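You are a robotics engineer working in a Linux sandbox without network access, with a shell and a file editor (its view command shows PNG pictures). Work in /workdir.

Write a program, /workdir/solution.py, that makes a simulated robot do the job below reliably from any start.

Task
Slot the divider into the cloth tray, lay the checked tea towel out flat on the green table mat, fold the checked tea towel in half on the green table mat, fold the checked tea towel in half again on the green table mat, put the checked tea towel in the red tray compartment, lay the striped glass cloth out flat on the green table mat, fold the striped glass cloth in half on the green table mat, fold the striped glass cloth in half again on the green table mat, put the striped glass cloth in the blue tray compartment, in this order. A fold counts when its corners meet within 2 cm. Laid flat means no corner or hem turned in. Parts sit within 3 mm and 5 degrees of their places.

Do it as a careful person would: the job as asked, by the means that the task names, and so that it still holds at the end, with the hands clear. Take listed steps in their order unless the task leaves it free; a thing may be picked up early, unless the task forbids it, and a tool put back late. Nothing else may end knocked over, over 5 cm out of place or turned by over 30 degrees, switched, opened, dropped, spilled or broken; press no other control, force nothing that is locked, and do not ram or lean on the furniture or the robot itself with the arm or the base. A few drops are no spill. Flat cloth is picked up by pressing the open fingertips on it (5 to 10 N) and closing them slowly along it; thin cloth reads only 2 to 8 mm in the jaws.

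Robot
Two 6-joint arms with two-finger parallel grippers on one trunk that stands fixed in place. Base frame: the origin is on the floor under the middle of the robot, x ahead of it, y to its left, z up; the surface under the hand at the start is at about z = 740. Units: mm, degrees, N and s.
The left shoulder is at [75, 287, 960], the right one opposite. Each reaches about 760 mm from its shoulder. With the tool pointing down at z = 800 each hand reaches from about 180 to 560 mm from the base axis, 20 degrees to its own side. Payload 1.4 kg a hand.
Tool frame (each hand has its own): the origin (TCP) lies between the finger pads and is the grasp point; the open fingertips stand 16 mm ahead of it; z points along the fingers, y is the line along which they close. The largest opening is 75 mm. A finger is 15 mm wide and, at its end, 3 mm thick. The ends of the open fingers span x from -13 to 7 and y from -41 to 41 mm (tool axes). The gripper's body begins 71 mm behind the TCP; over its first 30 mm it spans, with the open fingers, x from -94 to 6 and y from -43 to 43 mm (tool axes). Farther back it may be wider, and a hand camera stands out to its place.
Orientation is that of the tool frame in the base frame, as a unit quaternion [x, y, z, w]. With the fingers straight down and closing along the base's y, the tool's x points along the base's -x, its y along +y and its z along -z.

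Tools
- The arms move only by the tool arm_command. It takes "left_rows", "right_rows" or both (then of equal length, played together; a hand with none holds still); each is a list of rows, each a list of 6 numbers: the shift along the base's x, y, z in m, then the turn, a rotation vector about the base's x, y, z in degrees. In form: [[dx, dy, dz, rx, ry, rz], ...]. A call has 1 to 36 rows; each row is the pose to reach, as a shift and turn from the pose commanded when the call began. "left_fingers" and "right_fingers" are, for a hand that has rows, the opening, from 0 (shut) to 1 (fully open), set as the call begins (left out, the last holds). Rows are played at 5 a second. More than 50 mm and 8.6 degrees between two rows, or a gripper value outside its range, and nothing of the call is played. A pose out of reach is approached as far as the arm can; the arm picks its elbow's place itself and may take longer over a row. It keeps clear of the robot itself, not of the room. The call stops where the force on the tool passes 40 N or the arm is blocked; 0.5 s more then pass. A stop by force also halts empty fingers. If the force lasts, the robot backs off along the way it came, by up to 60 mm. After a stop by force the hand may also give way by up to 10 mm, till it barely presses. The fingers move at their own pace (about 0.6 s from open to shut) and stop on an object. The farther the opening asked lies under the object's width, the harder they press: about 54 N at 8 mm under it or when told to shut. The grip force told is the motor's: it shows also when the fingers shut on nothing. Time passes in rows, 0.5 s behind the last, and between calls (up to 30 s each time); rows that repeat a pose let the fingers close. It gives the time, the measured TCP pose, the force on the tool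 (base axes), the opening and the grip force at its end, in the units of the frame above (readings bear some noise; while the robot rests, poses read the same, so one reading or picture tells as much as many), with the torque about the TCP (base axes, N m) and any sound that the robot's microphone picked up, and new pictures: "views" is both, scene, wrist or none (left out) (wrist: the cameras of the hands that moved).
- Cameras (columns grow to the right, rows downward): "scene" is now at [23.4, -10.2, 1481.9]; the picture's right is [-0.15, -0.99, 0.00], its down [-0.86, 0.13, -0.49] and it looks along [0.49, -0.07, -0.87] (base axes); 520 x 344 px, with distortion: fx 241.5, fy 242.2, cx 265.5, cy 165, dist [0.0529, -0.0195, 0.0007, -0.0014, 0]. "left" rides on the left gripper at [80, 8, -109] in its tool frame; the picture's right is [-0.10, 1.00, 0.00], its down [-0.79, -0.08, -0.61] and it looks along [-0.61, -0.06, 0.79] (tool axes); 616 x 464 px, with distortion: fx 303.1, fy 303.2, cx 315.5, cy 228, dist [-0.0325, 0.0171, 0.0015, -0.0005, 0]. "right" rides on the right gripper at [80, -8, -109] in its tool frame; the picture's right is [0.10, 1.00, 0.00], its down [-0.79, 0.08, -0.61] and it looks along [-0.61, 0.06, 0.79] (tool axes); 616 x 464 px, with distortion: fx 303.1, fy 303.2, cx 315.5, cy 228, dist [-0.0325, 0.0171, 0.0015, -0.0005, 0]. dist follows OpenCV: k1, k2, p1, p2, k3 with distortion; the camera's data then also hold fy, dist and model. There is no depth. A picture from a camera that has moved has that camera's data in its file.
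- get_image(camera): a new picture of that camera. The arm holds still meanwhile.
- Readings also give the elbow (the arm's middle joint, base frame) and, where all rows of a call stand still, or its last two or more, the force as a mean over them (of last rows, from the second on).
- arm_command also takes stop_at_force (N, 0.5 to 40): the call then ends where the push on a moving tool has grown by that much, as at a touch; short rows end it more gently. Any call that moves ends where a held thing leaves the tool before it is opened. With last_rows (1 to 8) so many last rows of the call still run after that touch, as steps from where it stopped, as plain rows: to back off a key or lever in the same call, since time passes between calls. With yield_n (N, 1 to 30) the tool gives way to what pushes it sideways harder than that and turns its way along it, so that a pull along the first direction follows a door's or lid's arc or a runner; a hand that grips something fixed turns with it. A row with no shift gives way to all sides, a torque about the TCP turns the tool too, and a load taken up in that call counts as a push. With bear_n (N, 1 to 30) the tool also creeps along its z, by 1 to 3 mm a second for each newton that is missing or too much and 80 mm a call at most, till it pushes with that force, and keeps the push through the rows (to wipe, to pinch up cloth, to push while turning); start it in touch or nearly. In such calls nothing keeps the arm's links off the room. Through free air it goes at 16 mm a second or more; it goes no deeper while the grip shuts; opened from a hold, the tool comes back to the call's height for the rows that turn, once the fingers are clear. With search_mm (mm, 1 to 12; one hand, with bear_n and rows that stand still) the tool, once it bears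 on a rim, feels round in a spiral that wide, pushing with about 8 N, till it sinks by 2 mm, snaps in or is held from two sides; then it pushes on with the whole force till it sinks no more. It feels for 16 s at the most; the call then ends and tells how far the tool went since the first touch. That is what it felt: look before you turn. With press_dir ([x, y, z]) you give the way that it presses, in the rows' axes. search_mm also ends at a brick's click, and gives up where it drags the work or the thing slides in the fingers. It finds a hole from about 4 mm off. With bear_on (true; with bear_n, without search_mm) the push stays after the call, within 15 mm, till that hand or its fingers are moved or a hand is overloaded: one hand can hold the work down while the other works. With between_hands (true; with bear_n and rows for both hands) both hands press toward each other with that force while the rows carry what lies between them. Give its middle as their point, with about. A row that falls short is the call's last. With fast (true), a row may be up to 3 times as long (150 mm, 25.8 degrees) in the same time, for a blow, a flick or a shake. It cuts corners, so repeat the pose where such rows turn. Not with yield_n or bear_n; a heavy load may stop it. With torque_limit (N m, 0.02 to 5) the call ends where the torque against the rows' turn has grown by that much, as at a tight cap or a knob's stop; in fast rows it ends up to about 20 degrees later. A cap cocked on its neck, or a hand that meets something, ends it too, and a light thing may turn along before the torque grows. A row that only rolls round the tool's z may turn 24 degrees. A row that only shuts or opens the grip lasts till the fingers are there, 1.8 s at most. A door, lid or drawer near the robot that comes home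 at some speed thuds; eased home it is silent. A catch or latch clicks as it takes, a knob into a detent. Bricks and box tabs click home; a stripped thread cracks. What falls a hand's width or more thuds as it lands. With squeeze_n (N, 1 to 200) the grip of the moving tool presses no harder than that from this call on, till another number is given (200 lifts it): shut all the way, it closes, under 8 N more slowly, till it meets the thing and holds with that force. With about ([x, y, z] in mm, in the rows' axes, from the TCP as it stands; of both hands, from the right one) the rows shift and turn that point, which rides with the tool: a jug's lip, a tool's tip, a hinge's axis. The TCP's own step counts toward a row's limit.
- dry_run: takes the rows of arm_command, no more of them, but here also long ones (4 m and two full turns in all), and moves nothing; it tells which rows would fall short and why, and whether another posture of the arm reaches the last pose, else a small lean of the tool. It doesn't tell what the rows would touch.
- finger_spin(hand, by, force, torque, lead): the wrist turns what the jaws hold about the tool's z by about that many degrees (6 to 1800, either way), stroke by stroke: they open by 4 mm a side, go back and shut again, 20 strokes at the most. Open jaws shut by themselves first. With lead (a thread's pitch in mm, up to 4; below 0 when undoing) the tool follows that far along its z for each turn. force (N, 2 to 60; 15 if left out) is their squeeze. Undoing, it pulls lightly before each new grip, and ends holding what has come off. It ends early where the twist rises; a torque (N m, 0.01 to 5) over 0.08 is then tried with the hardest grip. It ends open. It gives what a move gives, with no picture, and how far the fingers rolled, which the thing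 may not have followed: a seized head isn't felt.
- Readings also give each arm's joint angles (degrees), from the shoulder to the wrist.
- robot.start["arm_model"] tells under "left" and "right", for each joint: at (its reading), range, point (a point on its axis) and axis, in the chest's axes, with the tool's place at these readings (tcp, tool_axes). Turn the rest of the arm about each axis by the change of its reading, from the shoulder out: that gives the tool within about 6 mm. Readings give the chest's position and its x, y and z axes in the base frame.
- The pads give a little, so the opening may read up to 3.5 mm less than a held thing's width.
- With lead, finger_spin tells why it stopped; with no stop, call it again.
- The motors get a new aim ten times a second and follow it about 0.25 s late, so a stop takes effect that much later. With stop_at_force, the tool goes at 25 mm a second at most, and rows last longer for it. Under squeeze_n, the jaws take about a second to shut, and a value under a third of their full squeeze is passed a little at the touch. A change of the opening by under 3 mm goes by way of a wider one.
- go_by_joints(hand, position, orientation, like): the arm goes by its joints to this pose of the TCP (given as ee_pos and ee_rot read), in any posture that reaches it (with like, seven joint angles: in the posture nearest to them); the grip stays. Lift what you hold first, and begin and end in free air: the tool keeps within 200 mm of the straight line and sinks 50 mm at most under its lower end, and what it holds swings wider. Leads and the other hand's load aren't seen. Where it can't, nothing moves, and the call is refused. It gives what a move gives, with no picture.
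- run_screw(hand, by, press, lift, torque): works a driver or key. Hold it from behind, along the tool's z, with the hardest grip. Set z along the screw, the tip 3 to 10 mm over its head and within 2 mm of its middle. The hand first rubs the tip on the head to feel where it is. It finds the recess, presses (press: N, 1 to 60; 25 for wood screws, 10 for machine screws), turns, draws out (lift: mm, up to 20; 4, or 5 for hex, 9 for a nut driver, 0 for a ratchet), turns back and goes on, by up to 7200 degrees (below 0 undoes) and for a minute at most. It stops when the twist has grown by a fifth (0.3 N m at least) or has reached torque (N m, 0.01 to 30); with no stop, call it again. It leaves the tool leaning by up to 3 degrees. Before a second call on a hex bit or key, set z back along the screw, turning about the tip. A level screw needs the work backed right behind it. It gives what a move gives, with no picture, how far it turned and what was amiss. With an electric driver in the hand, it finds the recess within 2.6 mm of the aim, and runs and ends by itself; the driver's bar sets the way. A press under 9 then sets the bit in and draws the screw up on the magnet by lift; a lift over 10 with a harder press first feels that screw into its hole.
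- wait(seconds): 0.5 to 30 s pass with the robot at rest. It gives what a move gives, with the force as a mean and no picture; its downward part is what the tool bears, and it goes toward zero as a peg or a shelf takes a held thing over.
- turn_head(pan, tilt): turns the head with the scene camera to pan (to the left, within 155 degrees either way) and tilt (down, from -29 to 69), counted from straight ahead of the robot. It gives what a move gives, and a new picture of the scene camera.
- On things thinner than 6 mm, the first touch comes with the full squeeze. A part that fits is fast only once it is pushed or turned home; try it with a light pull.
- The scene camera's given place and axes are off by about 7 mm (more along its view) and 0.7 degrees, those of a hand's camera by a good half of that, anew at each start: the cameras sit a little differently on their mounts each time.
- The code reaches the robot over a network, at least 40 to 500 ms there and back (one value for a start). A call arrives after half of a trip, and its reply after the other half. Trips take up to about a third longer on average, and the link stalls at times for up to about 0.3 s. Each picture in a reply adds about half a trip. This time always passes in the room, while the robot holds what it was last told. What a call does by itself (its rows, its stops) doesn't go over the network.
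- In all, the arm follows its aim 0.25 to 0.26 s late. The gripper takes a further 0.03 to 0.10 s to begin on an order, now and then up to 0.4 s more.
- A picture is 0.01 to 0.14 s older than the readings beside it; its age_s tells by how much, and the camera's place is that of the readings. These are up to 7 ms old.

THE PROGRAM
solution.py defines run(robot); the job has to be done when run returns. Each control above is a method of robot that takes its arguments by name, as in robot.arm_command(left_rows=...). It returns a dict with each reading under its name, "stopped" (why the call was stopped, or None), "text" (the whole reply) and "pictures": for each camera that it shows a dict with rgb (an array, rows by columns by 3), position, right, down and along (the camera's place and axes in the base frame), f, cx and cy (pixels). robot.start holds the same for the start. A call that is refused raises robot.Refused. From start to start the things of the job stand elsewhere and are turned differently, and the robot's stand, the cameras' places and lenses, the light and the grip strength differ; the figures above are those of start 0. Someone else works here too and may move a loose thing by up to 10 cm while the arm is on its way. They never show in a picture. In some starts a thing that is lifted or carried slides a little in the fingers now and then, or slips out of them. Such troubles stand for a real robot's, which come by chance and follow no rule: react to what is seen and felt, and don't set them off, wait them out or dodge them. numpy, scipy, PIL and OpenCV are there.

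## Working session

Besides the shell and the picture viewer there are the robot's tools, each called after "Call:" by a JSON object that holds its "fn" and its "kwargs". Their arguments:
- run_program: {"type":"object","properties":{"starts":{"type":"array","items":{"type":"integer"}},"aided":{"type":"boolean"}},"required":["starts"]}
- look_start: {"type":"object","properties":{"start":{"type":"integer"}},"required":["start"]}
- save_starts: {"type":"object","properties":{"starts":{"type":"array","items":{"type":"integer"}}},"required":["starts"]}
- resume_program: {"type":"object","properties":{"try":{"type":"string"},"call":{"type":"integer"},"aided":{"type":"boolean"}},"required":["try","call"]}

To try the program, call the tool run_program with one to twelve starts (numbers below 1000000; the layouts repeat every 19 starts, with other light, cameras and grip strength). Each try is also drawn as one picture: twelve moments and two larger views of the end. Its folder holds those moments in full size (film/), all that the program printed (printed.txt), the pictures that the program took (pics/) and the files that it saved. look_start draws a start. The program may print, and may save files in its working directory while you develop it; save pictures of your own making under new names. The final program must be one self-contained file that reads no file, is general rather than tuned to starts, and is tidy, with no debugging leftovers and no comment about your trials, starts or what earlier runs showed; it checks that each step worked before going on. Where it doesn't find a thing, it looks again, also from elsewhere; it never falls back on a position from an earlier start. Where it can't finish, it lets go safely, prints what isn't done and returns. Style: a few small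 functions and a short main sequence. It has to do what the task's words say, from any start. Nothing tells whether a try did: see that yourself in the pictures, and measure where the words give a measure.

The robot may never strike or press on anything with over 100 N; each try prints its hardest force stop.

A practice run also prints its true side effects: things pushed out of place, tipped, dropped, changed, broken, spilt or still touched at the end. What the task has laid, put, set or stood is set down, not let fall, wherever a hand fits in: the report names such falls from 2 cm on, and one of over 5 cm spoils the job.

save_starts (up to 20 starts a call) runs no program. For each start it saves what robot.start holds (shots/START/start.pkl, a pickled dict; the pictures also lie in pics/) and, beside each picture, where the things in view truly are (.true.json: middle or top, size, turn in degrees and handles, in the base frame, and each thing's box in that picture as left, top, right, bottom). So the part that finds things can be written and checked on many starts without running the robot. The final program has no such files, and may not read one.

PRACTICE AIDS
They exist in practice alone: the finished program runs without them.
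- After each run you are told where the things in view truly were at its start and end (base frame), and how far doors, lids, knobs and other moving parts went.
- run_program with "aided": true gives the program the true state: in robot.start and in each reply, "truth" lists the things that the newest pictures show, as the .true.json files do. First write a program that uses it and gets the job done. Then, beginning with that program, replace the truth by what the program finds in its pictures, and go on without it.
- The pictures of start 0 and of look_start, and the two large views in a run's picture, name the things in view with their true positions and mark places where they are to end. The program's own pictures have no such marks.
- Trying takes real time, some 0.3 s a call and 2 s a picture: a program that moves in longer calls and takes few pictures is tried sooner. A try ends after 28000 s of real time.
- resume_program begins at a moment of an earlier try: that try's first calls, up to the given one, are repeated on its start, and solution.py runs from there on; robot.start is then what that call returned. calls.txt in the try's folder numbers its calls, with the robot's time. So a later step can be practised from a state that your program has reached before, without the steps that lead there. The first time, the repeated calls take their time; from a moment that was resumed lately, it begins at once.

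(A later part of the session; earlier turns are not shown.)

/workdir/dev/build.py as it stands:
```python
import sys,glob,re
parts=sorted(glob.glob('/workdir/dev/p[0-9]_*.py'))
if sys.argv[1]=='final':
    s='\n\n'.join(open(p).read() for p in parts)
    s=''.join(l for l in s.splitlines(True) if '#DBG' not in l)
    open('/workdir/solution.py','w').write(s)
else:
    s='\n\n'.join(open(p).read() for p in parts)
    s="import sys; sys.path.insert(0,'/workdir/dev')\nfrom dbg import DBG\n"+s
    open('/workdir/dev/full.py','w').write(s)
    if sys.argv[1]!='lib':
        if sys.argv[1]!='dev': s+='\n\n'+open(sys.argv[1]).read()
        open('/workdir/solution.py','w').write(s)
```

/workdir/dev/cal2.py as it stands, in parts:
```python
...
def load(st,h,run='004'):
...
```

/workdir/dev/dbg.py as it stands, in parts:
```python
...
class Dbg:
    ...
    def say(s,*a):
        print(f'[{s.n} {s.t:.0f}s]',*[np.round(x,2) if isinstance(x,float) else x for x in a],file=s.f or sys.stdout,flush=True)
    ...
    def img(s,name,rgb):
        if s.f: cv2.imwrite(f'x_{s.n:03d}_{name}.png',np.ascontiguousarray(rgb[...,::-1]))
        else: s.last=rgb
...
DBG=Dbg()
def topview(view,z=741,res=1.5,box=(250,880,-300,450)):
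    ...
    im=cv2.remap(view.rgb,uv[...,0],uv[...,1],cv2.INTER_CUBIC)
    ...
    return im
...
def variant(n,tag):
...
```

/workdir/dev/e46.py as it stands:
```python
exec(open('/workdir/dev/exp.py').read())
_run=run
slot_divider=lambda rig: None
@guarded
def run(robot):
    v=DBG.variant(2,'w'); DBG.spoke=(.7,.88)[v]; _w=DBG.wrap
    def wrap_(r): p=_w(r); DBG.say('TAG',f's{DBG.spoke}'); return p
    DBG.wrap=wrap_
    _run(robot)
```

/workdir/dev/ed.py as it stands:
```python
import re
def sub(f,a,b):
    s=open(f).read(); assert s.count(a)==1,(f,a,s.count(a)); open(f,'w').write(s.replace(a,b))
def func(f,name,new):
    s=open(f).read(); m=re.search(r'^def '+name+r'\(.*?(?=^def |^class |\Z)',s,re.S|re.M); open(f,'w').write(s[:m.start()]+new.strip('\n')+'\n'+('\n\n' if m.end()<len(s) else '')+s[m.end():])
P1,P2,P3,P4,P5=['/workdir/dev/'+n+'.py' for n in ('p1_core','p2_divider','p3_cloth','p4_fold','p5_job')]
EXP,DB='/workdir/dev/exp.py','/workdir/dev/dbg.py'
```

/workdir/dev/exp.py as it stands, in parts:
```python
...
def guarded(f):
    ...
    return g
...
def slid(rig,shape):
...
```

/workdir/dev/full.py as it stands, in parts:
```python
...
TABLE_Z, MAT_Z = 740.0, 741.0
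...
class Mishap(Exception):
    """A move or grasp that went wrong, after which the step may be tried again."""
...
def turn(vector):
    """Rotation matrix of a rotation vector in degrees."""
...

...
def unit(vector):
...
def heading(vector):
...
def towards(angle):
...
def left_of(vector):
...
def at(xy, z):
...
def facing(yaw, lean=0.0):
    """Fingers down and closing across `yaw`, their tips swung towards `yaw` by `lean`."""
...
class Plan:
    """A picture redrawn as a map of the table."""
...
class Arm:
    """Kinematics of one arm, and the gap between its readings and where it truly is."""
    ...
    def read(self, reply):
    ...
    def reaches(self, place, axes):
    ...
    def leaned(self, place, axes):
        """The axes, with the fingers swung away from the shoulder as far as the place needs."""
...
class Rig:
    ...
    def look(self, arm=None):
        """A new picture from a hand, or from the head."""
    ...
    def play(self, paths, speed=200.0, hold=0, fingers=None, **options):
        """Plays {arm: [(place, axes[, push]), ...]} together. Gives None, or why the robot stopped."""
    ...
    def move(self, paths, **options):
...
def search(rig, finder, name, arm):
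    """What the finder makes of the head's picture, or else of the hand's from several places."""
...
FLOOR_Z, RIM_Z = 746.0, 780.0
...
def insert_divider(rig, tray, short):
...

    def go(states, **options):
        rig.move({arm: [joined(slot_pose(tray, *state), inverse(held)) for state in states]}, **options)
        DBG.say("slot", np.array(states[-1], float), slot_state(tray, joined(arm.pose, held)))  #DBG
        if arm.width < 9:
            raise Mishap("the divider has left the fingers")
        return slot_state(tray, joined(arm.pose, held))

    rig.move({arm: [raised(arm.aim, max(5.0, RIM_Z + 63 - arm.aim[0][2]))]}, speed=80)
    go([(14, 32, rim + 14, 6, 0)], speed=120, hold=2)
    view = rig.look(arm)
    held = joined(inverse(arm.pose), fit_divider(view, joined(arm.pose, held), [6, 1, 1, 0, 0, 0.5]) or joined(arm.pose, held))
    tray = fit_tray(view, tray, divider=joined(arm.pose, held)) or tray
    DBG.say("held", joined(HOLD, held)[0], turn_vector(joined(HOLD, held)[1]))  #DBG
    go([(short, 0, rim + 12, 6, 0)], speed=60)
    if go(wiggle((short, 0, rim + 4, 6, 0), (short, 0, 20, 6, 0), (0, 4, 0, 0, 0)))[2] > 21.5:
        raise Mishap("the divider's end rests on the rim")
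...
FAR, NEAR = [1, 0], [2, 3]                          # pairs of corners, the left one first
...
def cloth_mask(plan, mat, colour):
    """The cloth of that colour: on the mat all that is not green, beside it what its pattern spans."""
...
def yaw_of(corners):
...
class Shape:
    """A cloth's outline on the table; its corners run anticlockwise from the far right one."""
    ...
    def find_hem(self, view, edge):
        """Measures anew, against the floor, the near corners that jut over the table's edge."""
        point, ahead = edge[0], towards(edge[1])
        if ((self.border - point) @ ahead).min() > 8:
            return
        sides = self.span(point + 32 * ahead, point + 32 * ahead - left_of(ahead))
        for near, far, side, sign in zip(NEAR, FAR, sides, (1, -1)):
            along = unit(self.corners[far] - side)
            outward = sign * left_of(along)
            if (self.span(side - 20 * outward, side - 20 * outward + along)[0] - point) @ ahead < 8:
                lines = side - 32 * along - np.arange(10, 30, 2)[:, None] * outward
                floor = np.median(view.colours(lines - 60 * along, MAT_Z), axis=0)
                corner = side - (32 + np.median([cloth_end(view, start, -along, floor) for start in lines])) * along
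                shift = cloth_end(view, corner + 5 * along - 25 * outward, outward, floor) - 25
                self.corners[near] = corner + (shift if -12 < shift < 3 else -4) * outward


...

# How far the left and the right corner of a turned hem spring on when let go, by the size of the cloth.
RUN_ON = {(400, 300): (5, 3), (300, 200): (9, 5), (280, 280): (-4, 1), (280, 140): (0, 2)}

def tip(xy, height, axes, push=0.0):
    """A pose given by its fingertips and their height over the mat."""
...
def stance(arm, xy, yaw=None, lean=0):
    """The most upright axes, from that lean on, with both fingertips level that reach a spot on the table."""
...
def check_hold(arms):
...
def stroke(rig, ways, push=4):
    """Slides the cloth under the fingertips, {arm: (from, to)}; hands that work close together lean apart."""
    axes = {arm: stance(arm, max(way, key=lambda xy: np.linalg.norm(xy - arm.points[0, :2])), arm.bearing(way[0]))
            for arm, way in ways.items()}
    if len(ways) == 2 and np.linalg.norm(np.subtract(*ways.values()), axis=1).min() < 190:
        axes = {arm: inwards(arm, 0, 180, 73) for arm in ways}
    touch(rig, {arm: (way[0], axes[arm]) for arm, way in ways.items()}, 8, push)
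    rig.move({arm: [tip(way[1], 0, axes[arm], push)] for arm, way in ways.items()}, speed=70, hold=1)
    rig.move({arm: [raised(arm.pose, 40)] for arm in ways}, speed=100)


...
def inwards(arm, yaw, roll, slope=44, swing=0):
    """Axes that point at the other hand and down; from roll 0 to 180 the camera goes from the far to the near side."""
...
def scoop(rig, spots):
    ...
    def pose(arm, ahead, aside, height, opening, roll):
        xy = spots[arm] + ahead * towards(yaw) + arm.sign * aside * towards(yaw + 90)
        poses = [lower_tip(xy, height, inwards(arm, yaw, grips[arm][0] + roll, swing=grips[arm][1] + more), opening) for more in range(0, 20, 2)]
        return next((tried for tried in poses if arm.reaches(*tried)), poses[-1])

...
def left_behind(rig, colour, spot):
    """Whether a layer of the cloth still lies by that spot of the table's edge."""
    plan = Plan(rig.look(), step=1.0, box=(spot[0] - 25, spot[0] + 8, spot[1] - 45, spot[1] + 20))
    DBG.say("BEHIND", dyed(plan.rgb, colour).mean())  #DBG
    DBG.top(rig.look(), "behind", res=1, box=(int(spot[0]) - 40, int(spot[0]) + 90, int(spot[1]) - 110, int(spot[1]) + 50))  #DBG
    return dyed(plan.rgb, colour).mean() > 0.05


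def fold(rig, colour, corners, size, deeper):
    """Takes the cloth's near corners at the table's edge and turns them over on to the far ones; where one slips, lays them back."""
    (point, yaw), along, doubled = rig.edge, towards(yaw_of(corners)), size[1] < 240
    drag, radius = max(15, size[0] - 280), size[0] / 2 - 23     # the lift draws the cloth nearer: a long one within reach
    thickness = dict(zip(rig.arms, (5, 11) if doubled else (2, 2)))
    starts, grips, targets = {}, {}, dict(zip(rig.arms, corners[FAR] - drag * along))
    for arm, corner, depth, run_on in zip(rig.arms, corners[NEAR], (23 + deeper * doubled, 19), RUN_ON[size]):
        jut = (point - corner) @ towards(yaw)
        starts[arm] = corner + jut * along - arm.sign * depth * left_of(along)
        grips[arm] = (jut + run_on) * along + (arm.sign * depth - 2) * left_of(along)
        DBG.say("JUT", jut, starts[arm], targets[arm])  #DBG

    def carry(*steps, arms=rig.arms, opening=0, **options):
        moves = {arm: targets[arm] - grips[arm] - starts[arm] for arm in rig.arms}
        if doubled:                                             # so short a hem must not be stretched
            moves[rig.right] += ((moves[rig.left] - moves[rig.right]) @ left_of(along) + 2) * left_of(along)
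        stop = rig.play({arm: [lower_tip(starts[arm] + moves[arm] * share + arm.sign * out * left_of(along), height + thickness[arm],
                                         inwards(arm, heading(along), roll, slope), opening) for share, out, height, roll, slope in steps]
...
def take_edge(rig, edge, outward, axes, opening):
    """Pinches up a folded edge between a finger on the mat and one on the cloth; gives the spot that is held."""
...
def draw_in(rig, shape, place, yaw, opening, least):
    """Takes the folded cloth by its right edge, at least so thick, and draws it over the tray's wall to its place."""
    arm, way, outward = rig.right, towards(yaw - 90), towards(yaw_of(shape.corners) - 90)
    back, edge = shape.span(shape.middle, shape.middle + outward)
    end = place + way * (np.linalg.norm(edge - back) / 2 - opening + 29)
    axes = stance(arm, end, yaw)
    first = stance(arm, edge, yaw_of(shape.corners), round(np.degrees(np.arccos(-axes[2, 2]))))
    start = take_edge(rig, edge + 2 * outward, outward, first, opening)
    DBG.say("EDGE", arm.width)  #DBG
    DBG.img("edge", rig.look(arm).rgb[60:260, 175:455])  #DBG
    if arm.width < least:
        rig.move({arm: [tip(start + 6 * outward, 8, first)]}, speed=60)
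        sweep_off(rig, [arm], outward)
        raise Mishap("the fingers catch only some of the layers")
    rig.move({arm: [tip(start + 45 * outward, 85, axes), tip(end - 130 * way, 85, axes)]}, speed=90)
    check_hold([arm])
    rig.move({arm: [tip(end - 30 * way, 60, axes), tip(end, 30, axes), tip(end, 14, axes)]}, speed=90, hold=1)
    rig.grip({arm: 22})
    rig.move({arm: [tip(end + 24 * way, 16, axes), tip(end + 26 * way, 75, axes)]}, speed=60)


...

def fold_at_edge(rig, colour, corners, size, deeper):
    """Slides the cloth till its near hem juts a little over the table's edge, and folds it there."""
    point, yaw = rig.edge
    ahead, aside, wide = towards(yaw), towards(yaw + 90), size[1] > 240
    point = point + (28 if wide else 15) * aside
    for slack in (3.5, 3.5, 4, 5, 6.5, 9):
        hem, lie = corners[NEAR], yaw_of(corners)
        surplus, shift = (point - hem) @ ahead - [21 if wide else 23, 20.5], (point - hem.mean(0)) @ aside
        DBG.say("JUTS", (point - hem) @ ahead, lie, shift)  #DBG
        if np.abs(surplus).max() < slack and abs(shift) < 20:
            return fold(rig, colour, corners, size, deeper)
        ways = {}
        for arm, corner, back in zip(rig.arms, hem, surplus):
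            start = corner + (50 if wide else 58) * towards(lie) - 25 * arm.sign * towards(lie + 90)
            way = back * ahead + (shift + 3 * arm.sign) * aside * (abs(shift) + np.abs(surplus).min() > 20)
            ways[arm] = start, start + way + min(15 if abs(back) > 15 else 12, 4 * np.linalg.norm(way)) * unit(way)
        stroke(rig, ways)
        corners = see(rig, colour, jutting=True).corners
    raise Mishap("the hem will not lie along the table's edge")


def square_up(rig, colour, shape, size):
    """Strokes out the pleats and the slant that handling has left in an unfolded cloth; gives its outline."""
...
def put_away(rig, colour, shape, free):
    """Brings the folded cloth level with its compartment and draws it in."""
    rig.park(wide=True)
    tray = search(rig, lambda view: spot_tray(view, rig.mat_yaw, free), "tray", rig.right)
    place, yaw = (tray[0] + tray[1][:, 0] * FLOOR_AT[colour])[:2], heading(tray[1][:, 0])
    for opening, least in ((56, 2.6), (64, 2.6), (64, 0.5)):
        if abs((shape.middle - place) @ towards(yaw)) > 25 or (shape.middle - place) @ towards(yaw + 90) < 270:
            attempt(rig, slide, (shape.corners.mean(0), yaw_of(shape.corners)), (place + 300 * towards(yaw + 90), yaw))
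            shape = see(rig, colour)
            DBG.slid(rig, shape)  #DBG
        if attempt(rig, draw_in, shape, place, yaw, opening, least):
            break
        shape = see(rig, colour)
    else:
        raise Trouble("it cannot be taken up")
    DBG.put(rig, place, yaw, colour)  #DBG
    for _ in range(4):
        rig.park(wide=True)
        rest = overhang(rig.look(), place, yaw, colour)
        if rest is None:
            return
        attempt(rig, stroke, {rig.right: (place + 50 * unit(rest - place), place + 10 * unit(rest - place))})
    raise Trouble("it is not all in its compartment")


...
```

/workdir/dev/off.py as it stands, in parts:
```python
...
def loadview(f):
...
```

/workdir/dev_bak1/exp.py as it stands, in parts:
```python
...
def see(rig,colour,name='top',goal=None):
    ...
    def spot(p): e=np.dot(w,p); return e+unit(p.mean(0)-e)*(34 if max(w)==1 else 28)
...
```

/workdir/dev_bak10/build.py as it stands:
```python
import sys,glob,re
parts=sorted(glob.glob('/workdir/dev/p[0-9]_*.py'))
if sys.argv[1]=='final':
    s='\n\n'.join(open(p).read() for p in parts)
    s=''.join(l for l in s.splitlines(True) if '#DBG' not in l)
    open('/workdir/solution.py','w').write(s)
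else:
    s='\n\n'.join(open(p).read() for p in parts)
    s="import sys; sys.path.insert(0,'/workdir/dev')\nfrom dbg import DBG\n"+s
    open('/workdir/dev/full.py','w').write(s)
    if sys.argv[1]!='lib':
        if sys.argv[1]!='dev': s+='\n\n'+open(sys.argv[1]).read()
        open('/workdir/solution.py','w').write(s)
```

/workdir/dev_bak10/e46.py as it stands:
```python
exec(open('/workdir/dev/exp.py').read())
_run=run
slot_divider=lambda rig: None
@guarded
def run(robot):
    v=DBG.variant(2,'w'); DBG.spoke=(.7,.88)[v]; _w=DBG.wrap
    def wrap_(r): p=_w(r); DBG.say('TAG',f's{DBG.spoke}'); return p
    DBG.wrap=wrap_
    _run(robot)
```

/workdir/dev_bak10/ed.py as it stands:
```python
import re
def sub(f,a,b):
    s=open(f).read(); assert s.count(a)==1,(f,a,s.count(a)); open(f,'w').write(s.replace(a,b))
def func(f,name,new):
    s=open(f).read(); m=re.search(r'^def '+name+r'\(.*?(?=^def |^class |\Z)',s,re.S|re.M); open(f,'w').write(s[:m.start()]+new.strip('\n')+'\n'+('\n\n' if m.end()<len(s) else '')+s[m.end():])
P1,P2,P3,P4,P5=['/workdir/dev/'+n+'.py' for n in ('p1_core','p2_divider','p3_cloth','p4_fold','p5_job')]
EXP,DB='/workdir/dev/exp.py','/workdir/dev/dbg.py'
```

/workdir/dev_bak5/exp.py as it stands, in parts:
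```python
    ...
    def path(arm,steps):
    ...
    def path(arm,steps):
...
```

View /workdir/v.png

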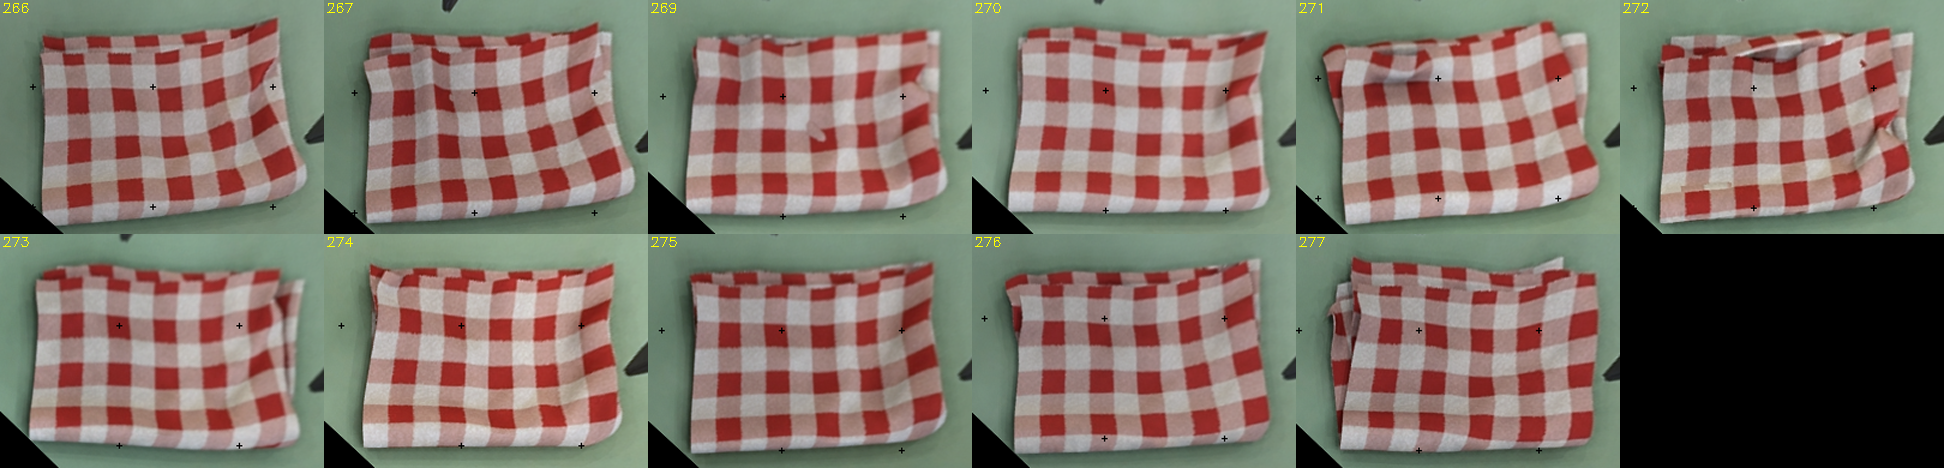

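```bash
cd /workdir && for r in 070 072 074 075 076 077 078 079 080 081 083 084 086 087 089; do ds=(runs/${r}_*); d=${ds[0]}; [ -f $d/log.txt ] && echo "$r n=${#ds[@]} ${d##*/} $(grep MARK $d/log.txt | sed -E 's/\[([0-9]+) ([0-9]+)s\] MARK (\w+).*real/\3 \2:/' | tr '\n' ' ' | cut -c1-200)"; done
```

```text
070 n=1 070_start137 
072 n=1 072_start137 
074 n=1 074_start137 
075 n=1 075_start137 
076 n=1 076_start137 
077 n=1 077_start137 quarterred 333: 162 
078 n=12 078_start177 cal 74: 119 flatred 171: 350 halfred 236: 576 quarterred 303: 724 flatblue 390: 866 halfblue 440: 952 quarterblue 508: 1049 
079 n=1 079_start137 
080 n=1 080_start137 
081 n=1 081_start137 turnedred 222: 45 
083 n=1 083_start137 halfred 310: 189 hturnedred 331: 228 quarterred 407: 372 
084 n=12 084_start190 cal 91: 129 flatred 295: 637 turnedred 320: 700 
086 n=12 086_start228 cal 95: 104 flatred 312: 488 turnedred 336: 533 halfred 433: 717 hturnedred 456: 772 quarterred 528: 933 flatblue 790: 1539 halfblue 865: 1849 hturnedblue 887: 1909 quarterblue 1023: 2184 
087 n=12 087_start249 cal 90: 105 flatred 199: 307 turnedred 224: 358 flatred 563: 943 halfred 656: 1156 hturnedred 679: 1232 quarterred 751: 1506 flatblue 889: 2000 
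089 n=12 089_start266 cal 78: 116 flatred 180: 388 turnedred 202: 459 halfred 285: 715 hturnedred 306: 805 quarterred 419: 1220 flatblue 531: 1556 halfblue 613: 1764 hturnedblue 632: 1817 
```

```bash
cd /workdir && python3 - <<'E'
import glob,re,numpy as np
F=lambda s:np.array([float(x) for x in s.split()])
for d in sorted(glob.glob('runs/089_start*')):
    L=open(d+'/log.txt').read().split('\n')
    k=[i for i,l in enumerate(L) if '. take_edge' in l]
    if not k: continue
    out=[]
    for l in L[k[0]-1:k[0]+7]:
        m=re.search(r'\|r \[([^]]*)\] e\[([^]]*)\] Fz(\S+) w(\S+) t(\S+)',l)
        if m: p=F(m[1]); out.append((p[1]+float(m[4])/2+16*np.sin(np.radians(float(m[5]))),p[2],float(m[5]),float(m[3])))
    o=np.array(out); print(d[-3:],'inner',(o[:,0]-o[0,0]).round(),'z',(o[:,1]-757).round(),'tilt',o[:,2].round())
E
```

```text
266 inner [ 0. -1. -1. -2. -3. -1. -6. -1.] z [ 2.  2.  1.  1.  1.  2.  2. 21.] tilt [ 2.  3.  3.  4.  6.  8.  8. -0.]
267 inner [ 0. -1. -2. -3. -3. -3. -8. -1.] z [ 1.  1.  1.  1.  1.  1.  2. 15.] tilt [3. 3. 4. 4. 6. 9. 9. 1.]
269 inner [ 0. -0. -3. -3. -4. -3. -8. -2.] z [ 0.  0.  1.  0.  1.  0.  1. 17.] tilt [3. 3. 4. 5. 7. 8. 9. 0.]
270 inner [ 0. -2. -3. -2. -2.  1. -4.  0.] z [ 1.  0.  0.  0.  0.  1.  1. 17.] tilt [ 3.  3.  4.  5.  7.  9. 10.  1.]
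271 inner [ 0. -5. -5. -4. -5. -3. -6. -0.] z [-0.  0.  1.  1.  1.  1.  2. 18.] tilt [3. 3. 3. 4. 6. 8. 9. 0.]
272 inner [ 0. -2. -3. -4. -4.  1. -5.  1.] z [ 0.  0.  0.  0.  0.  0.  1. 23.] tilt [3. 3. 4. 4. 6. 9. 9. 0.]
273 inner [ 0. -2. -3. -4. -4.  0. -8. -1.] z [ 0. -0.  0. -0. -0.  1.  0. 20.] tilt [3. 3. 4. 5. 7. 9. 9. 0.]
274 inner [ 0. -2. -3. -4. -3. -1. -1.  0.] z [-1. -1. -1. -2. -1. -2. -1. 15.] tilt [ 3.  3.  4.  5.  6.  9. 10.  0.]
275 inner [ 0. -2. -3. -3. -1.  0. -5. -4.] z [-1. -1. -1. -1. -1. -1.  0. 19.] tilt [3. 3. 4. 4. 7. 9. 9. 0.]
276 inner [  0.  -1.  -5.  -7.  -7.  -8. -14.  -3.] z [-0. -0. -1. -1. -0. -0. -0. 14.] tilt [2. 2. 2. 3. 5. 8. 8. 1.]
277 inner [ 0. -2. -3. -3. -4. -3. -8. -1.] z [-1. -1. -1. -1. -1. -1. -0. 19.] tilt [3. 3. 4. 5. 6. 9. 9. 1.]
```

```bash
cd /workdir && cp -r dev dev_bak11 && python3 - <<'E'
exec(open('dev/ed.py').read())
sub(P2,"max(5.0, RIM_Z + 63 - arm.aim[0][2])","max(5.0, RIM_Z + 90 - arm.aim[0][2])")
sub(P3,"""            along = unit(self.corners[far] - side)
            outward = sign * left_of(along)
""","""            along, outward = unit(self.corners[far] - side), sign * left_of(ahead)
""")
sub(P4,"""# How far the left and the right corner of a turned hem spring on when let go, by the size of the cloth.
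RUN_ON = {(400, 300): (5, 3), (300, 200): (9, 5), (280, 280): (-4, 1), (280, 140): (0, 2)}""",
"""# How far a turned hem springs when let go, by the size of the cloth: its left and its right corner on, and both to the left.
SPRING = {(400, 300): (3, 1, 6), (300, 200): (5, 5, -3), (280, 280): (-7, 1, 2), (280, 140): (-2, 2, -3)}""")
sub(P4,"RUN_ON[size]):","SPRING[size]):")
sub(P4,"(arm.sign * depth - 2) * left_of(along)","(arm.sign * depth + SPRING[size][2]) * left_of(along)")
sub(P4,"""    if len(ways) == 2 and np.linalg.norm(np.subtract(*ways.values()), axis=1).min() < 190:
        axes = {arm: inwards(arm, 0, 180, 73) for arm in ways}
""","""    if len(ways) == 2 and np.subtract(*ways.values())[:, 1].min() < 235:
        axes.update({arm: apart for arm, way in ways.items() for apart in [inwards(arm, 0, 180, 73)]
                     if all(arm.reaches(*tip(xy, 75, apart)[:2]) for xy in way)})
""")
sub(P4,"xy = spots[arm] + ahead * towards(yaw) + arm.sign * aside * towards(yaw + 90)",
 "xy = spots[arm] + ahead * towards(yaw) + (aside if arm is rig.left else -0.86 * aside) * towards(yaw + 90)")
func(P5,'fold_at_edge','''
def fold_at_edge(rig, colour, corners, size, deeper):
    """Slides the cloth till its near hem juts a little over the table's edge, well clear of the tray, and folds it there."""
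    point, yaw = rig.edge
    ahead, aside, wide = towards(yaw), towards(yaw + 90), size[1] > 240
    point = point + (35 + deeper if wide else 18) * aside
    juts, lags = ([21, 20], [15, 12]) if wide else ([23.5, 21.5], [9, 7])
    for slack in (4, 4, 4.5, 6, 9):
        hem, lie = corners[NEAR], yaw_of(corners)
        surplus, shift = (point - hem) @ ahead - juts, (point - hem.mean(0)) @ aside
        DBG.say("JUTS", (point - hem) @ ahead, lie, shift)  #DBG
        if np.abs(surplus).max() < slack and -20 < shift < 5 + slack:
            return fold(rig, colour, corners, size, deeper)
        ways, inward = {}, 170 if surplus.sum() > 0 else 50 if wide else 58        # cloth follows a pull, but not a push
        for arm, corner, back, lag in zip(rig.arms, hem, surplus, lags):
            start = corner + inward * towards(lie) - 25 * arm.sign * towards(lie + 90)
            way = back * ahead + (shift + 3 * arm.sign) * aside * (abs(shift + 5) + np.abs(surplus).min() > 14)
            ways[arm] = start, start + way + min(lag if back < 0 else 11, 4 * np.linalg.norm(way)) * unit(way)
        stroke(rig, ways)
        corners = see(rig, colour, jutting=True).corners
    raise Mishap("the hem will not lie along the table's edge")
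''')
sub(P4,"""    start = take_edge(rig, edge + 2 * outward, outward, first, opening)
    DBG.say("EDGE", arm.width)  #DBG
    DBG.img("edge", rig.look(arm).rgb[60:260, 175:455])  #DBG
""","""    DBG.side(rig, shape.middle, 0)  #DBG
    start = take_edge(rig, edge + 2 * outward, outward, first, opening)
    DBG.say("EDGE", arm.width)  #DBG
    DBG.side(rig, shape.middle, 1)  #DBG
""")
sub(P4,"""    rig.move({arm: [tip(start + 45 * outward, 85, axes), tip(end - 130 * way, 85, axes)]}, speed=90)
    check_hold([arm])
    rig.move({arm: [tip(end - 30 * way, 60, axes), tip(end, 30, axes), tip(end, 14, axes)]}, speed=90, hold=1)
""","""    leading = next((tilted for angle in range(DBG.tilt, 0, -5) for tilted in [turn(angle * at(-left_of(way), 0)) @ axes]
                    if all(arm.reaches(*tip(xy, 85, tilted)[:2]) for xy in (start + 45 * outward, end))), axes)
    DBG.say("LEAD", leading[:, 2])  #DBG
    rig.move({arm: [tip(start + 45 * outward, 85, leading), tip(end - 130 * way, 85, leading)]}, speed=90)
    DBG.side(rig, shape.middle + 100 * way, 2)  #DBG
    check_hold([arm])
    rig.move({arm: [tip(end - 30 * way, 60, leading), tip(end, 30, axes), tip(end, 14, axes)]}, speed=90, hold=1)
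""")
sub(P5,"for opening, least in ((56, 2.6), (64, 2.6), (64, 0.5)):","for opening, least in ((DBG.bite, 2.6), (64, 2.6), (64, 0.5)):")
sub(P5,"            DBG.slid(rig, shape)  #DBG\n","")
sub(P4,"""    DBG.top(rig.look(), "behind", res=1, box=(int(spot[0]) - 40, int(spot[0]) + 90, int(spot[1]) - 110, int(spot[1]) + 50))  #DBG\n""","")
open(EXP,'a').write('''
def side(rig,xy,k):
    L=rig.left
    if k==0:
        DBG.sd=[]; c=xy+[55,95]; b=heading(c-L.points[0,:2])
        for lean in range(-20,70,4):
            ax=facing(b,lean); cam=ax@L.mount[1]
            place=at(c,MAT_Z)-cam@unit([0,-0.3,1])*260-ax@L.mount[0]
            if L.reaches(place,ax): break
        rig.play({L:[(place,ax)]},hold=2,fingers={L:75},speed=240)
    v=rig.look(L); c=xy+[20,50]
    DBG.sd.append(dbg.topview(v,748,.9,(int(c[0])-108,int(c[0])+108,int(c[1])-153,int(c[1])+90)))
    if k==2: DBG.img('side',np.hstack(DBG.sd))
DBG.side=side
''')
open('dev/e46.py','w').write('''exec(open('/workdir/dev/exp.py').read())
DBG.cap=2500; DBG.pics=(3,)
_run=guarded(run)
def run(robot):
    k=DBG.variant(3,'x'); DBG.tilt,DBG.bite=((45,56),(0,72),(45,72))[k]; print('variant',k)
    _run(robot)
''')
E
python3 - <<'E'
import sys; sys.path.insert(0,'/workdir/dev')
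from off import *
st=pickle.load(open('/workdir/runs/089_start274/m_cal.pkl','rb'))
A=[Arm.__new__(Arm) for _ in 'lr']
for a,d in zip(A,st['arms']): a.__dict__.update(d)
a=A[1]; way=towards(-90)
for x in (400,470,600,680):
    end=np.array([x,-500.]); ax=stance(a,end,0)
    print(x,ax[:,2],[(ang,[a.reaches(*tip(np.array([x,y]),85,turn(ang*at(-left_of(way),0))@ax)[:2]) for y in(-230,-500)]) for ang in(45,30,15)],(turn(45*at(-left_of(way),0))@ax)[:,2])
for x,y in ((420,45),(420,110),(310,110),(380,110),(560,100)): print(x,y,[b.reaches(*tip(np.array([x,y*b.sign]),75,inwards(b,0,180,73))[:2]) for b in A])
for s,n in ((277,352),(277,366),(268,301),(266,0),(269,0),(270,0)):
    d=f'/workdir/runs/089_start{s}/'; e=pickle.load(open(d+'m_cal.pkl','rb'))['rig']['edge']
    L=[l for l in open(d+'log.txt') if 'JUTS' in l]
    for l in ([l for l in L if l.startswith(f'[{n} ')] if n else L[1:2]+L[4:5]):
        v=loadview(d+f'v_{int(l[1:].split()[0]):03d}_scene.pkl'); p=Plan(v); sh=Shape(p,cloth_mask(p,v.mat,'blue' if s==277 else 'red'),v.mat); sh.find_hem(v,e)
        print(s,l.strip(),(e[0]-sh.corners[NEAR])@towards(e[1]))
E
```

```text
400 [ 0.  0. -1.] [(45, [np.True_, np.True_]), (30, [np.True_, np.True_]), (15, [np.True_, np.True_])] [ 0.  -0.7 -0.7]
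470 [ 0.  0. -1.] [(45, [False, np.True_]), (30, [np.True_, np.True_]), (15, [np.True_, np.True_])] [ 0.  -0.7 -0.7]
600 [ 0.4  0.  -0.9] [(45, [False, np.True_]), (30, [np.False_, np.True_]), (15, [np.True_, np.True_])] [ 0.4 -0.6 -0.6]
680 [ 0.7  0.  -0.7] [(45, [np.True_, np.True_]), (30, [np.True_, np.True_]), (15, [np.True_, np.True_])] [ 0.7 -0.5 -0.5]
420 45 [np.True_, np.True_]
420 110 [np.True_, np.True_]
310 110 [np.True_, np.True_]
380 110 [np.True_, np.True_]
560 100 [False, False]
277 [352 556s] JUTS [22.6 31.6] -3.81 -0.06 [23.8 29.9]
277 [366 578s] JUTS [23.1 30.4] -3.66 -3.79 [24.8 29.5]
266 [122 213s] JUTS [21.6 26.2] -0.65 -1.82 [22. 26.]
266 [178 318s] JUTS [32.5 26.2] 1.96 0.93 [32.  25.5]
269 [148 293s] JUTS [19.1 26.3] -1.16 -3.09 [20.  25.5]
269 [204 405s] JUTS [27.1 35.7] -2.7 1.63 [27.7 33.7]
270 [147 240s] JUTS [18.9 24.8] -0.93 -4.01 [19.7 24.2]
270 [204 340s] JUTS [26.5 25.5] -1.55 7.99 [27.  23.8]
```

```bash
cd /workdir && python3 - <<'E'
exec(open('dev/ed.py').read())
sub(P4,"np.subtract(*ways.values())[:, 1].min() < 235","np.linalg.norm(np.subtract(*ways.values()), axis=1).min() < 235")
sub(P4,"""    leading = next((tilted for angle in range(DBG.tilt, 0, -5) for tilted in [turn(angle * at(-left_of(way), 0)) @ axes]
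                    if all(arm.reaches(*tip(xy, 85, tilted)[:2]) for xy in (start + 45 * outward, end))), axes)
""","""    leading = arm.leaned(at(start + 30 * outward, MAT_Z + 100), turn(DBG.tilt * at(-left_of(way), 0)) @ axes)
""")
E
python3 dev/build.py dev/e46.py && python3 -c "import solution"
```

```text
(no output)
```

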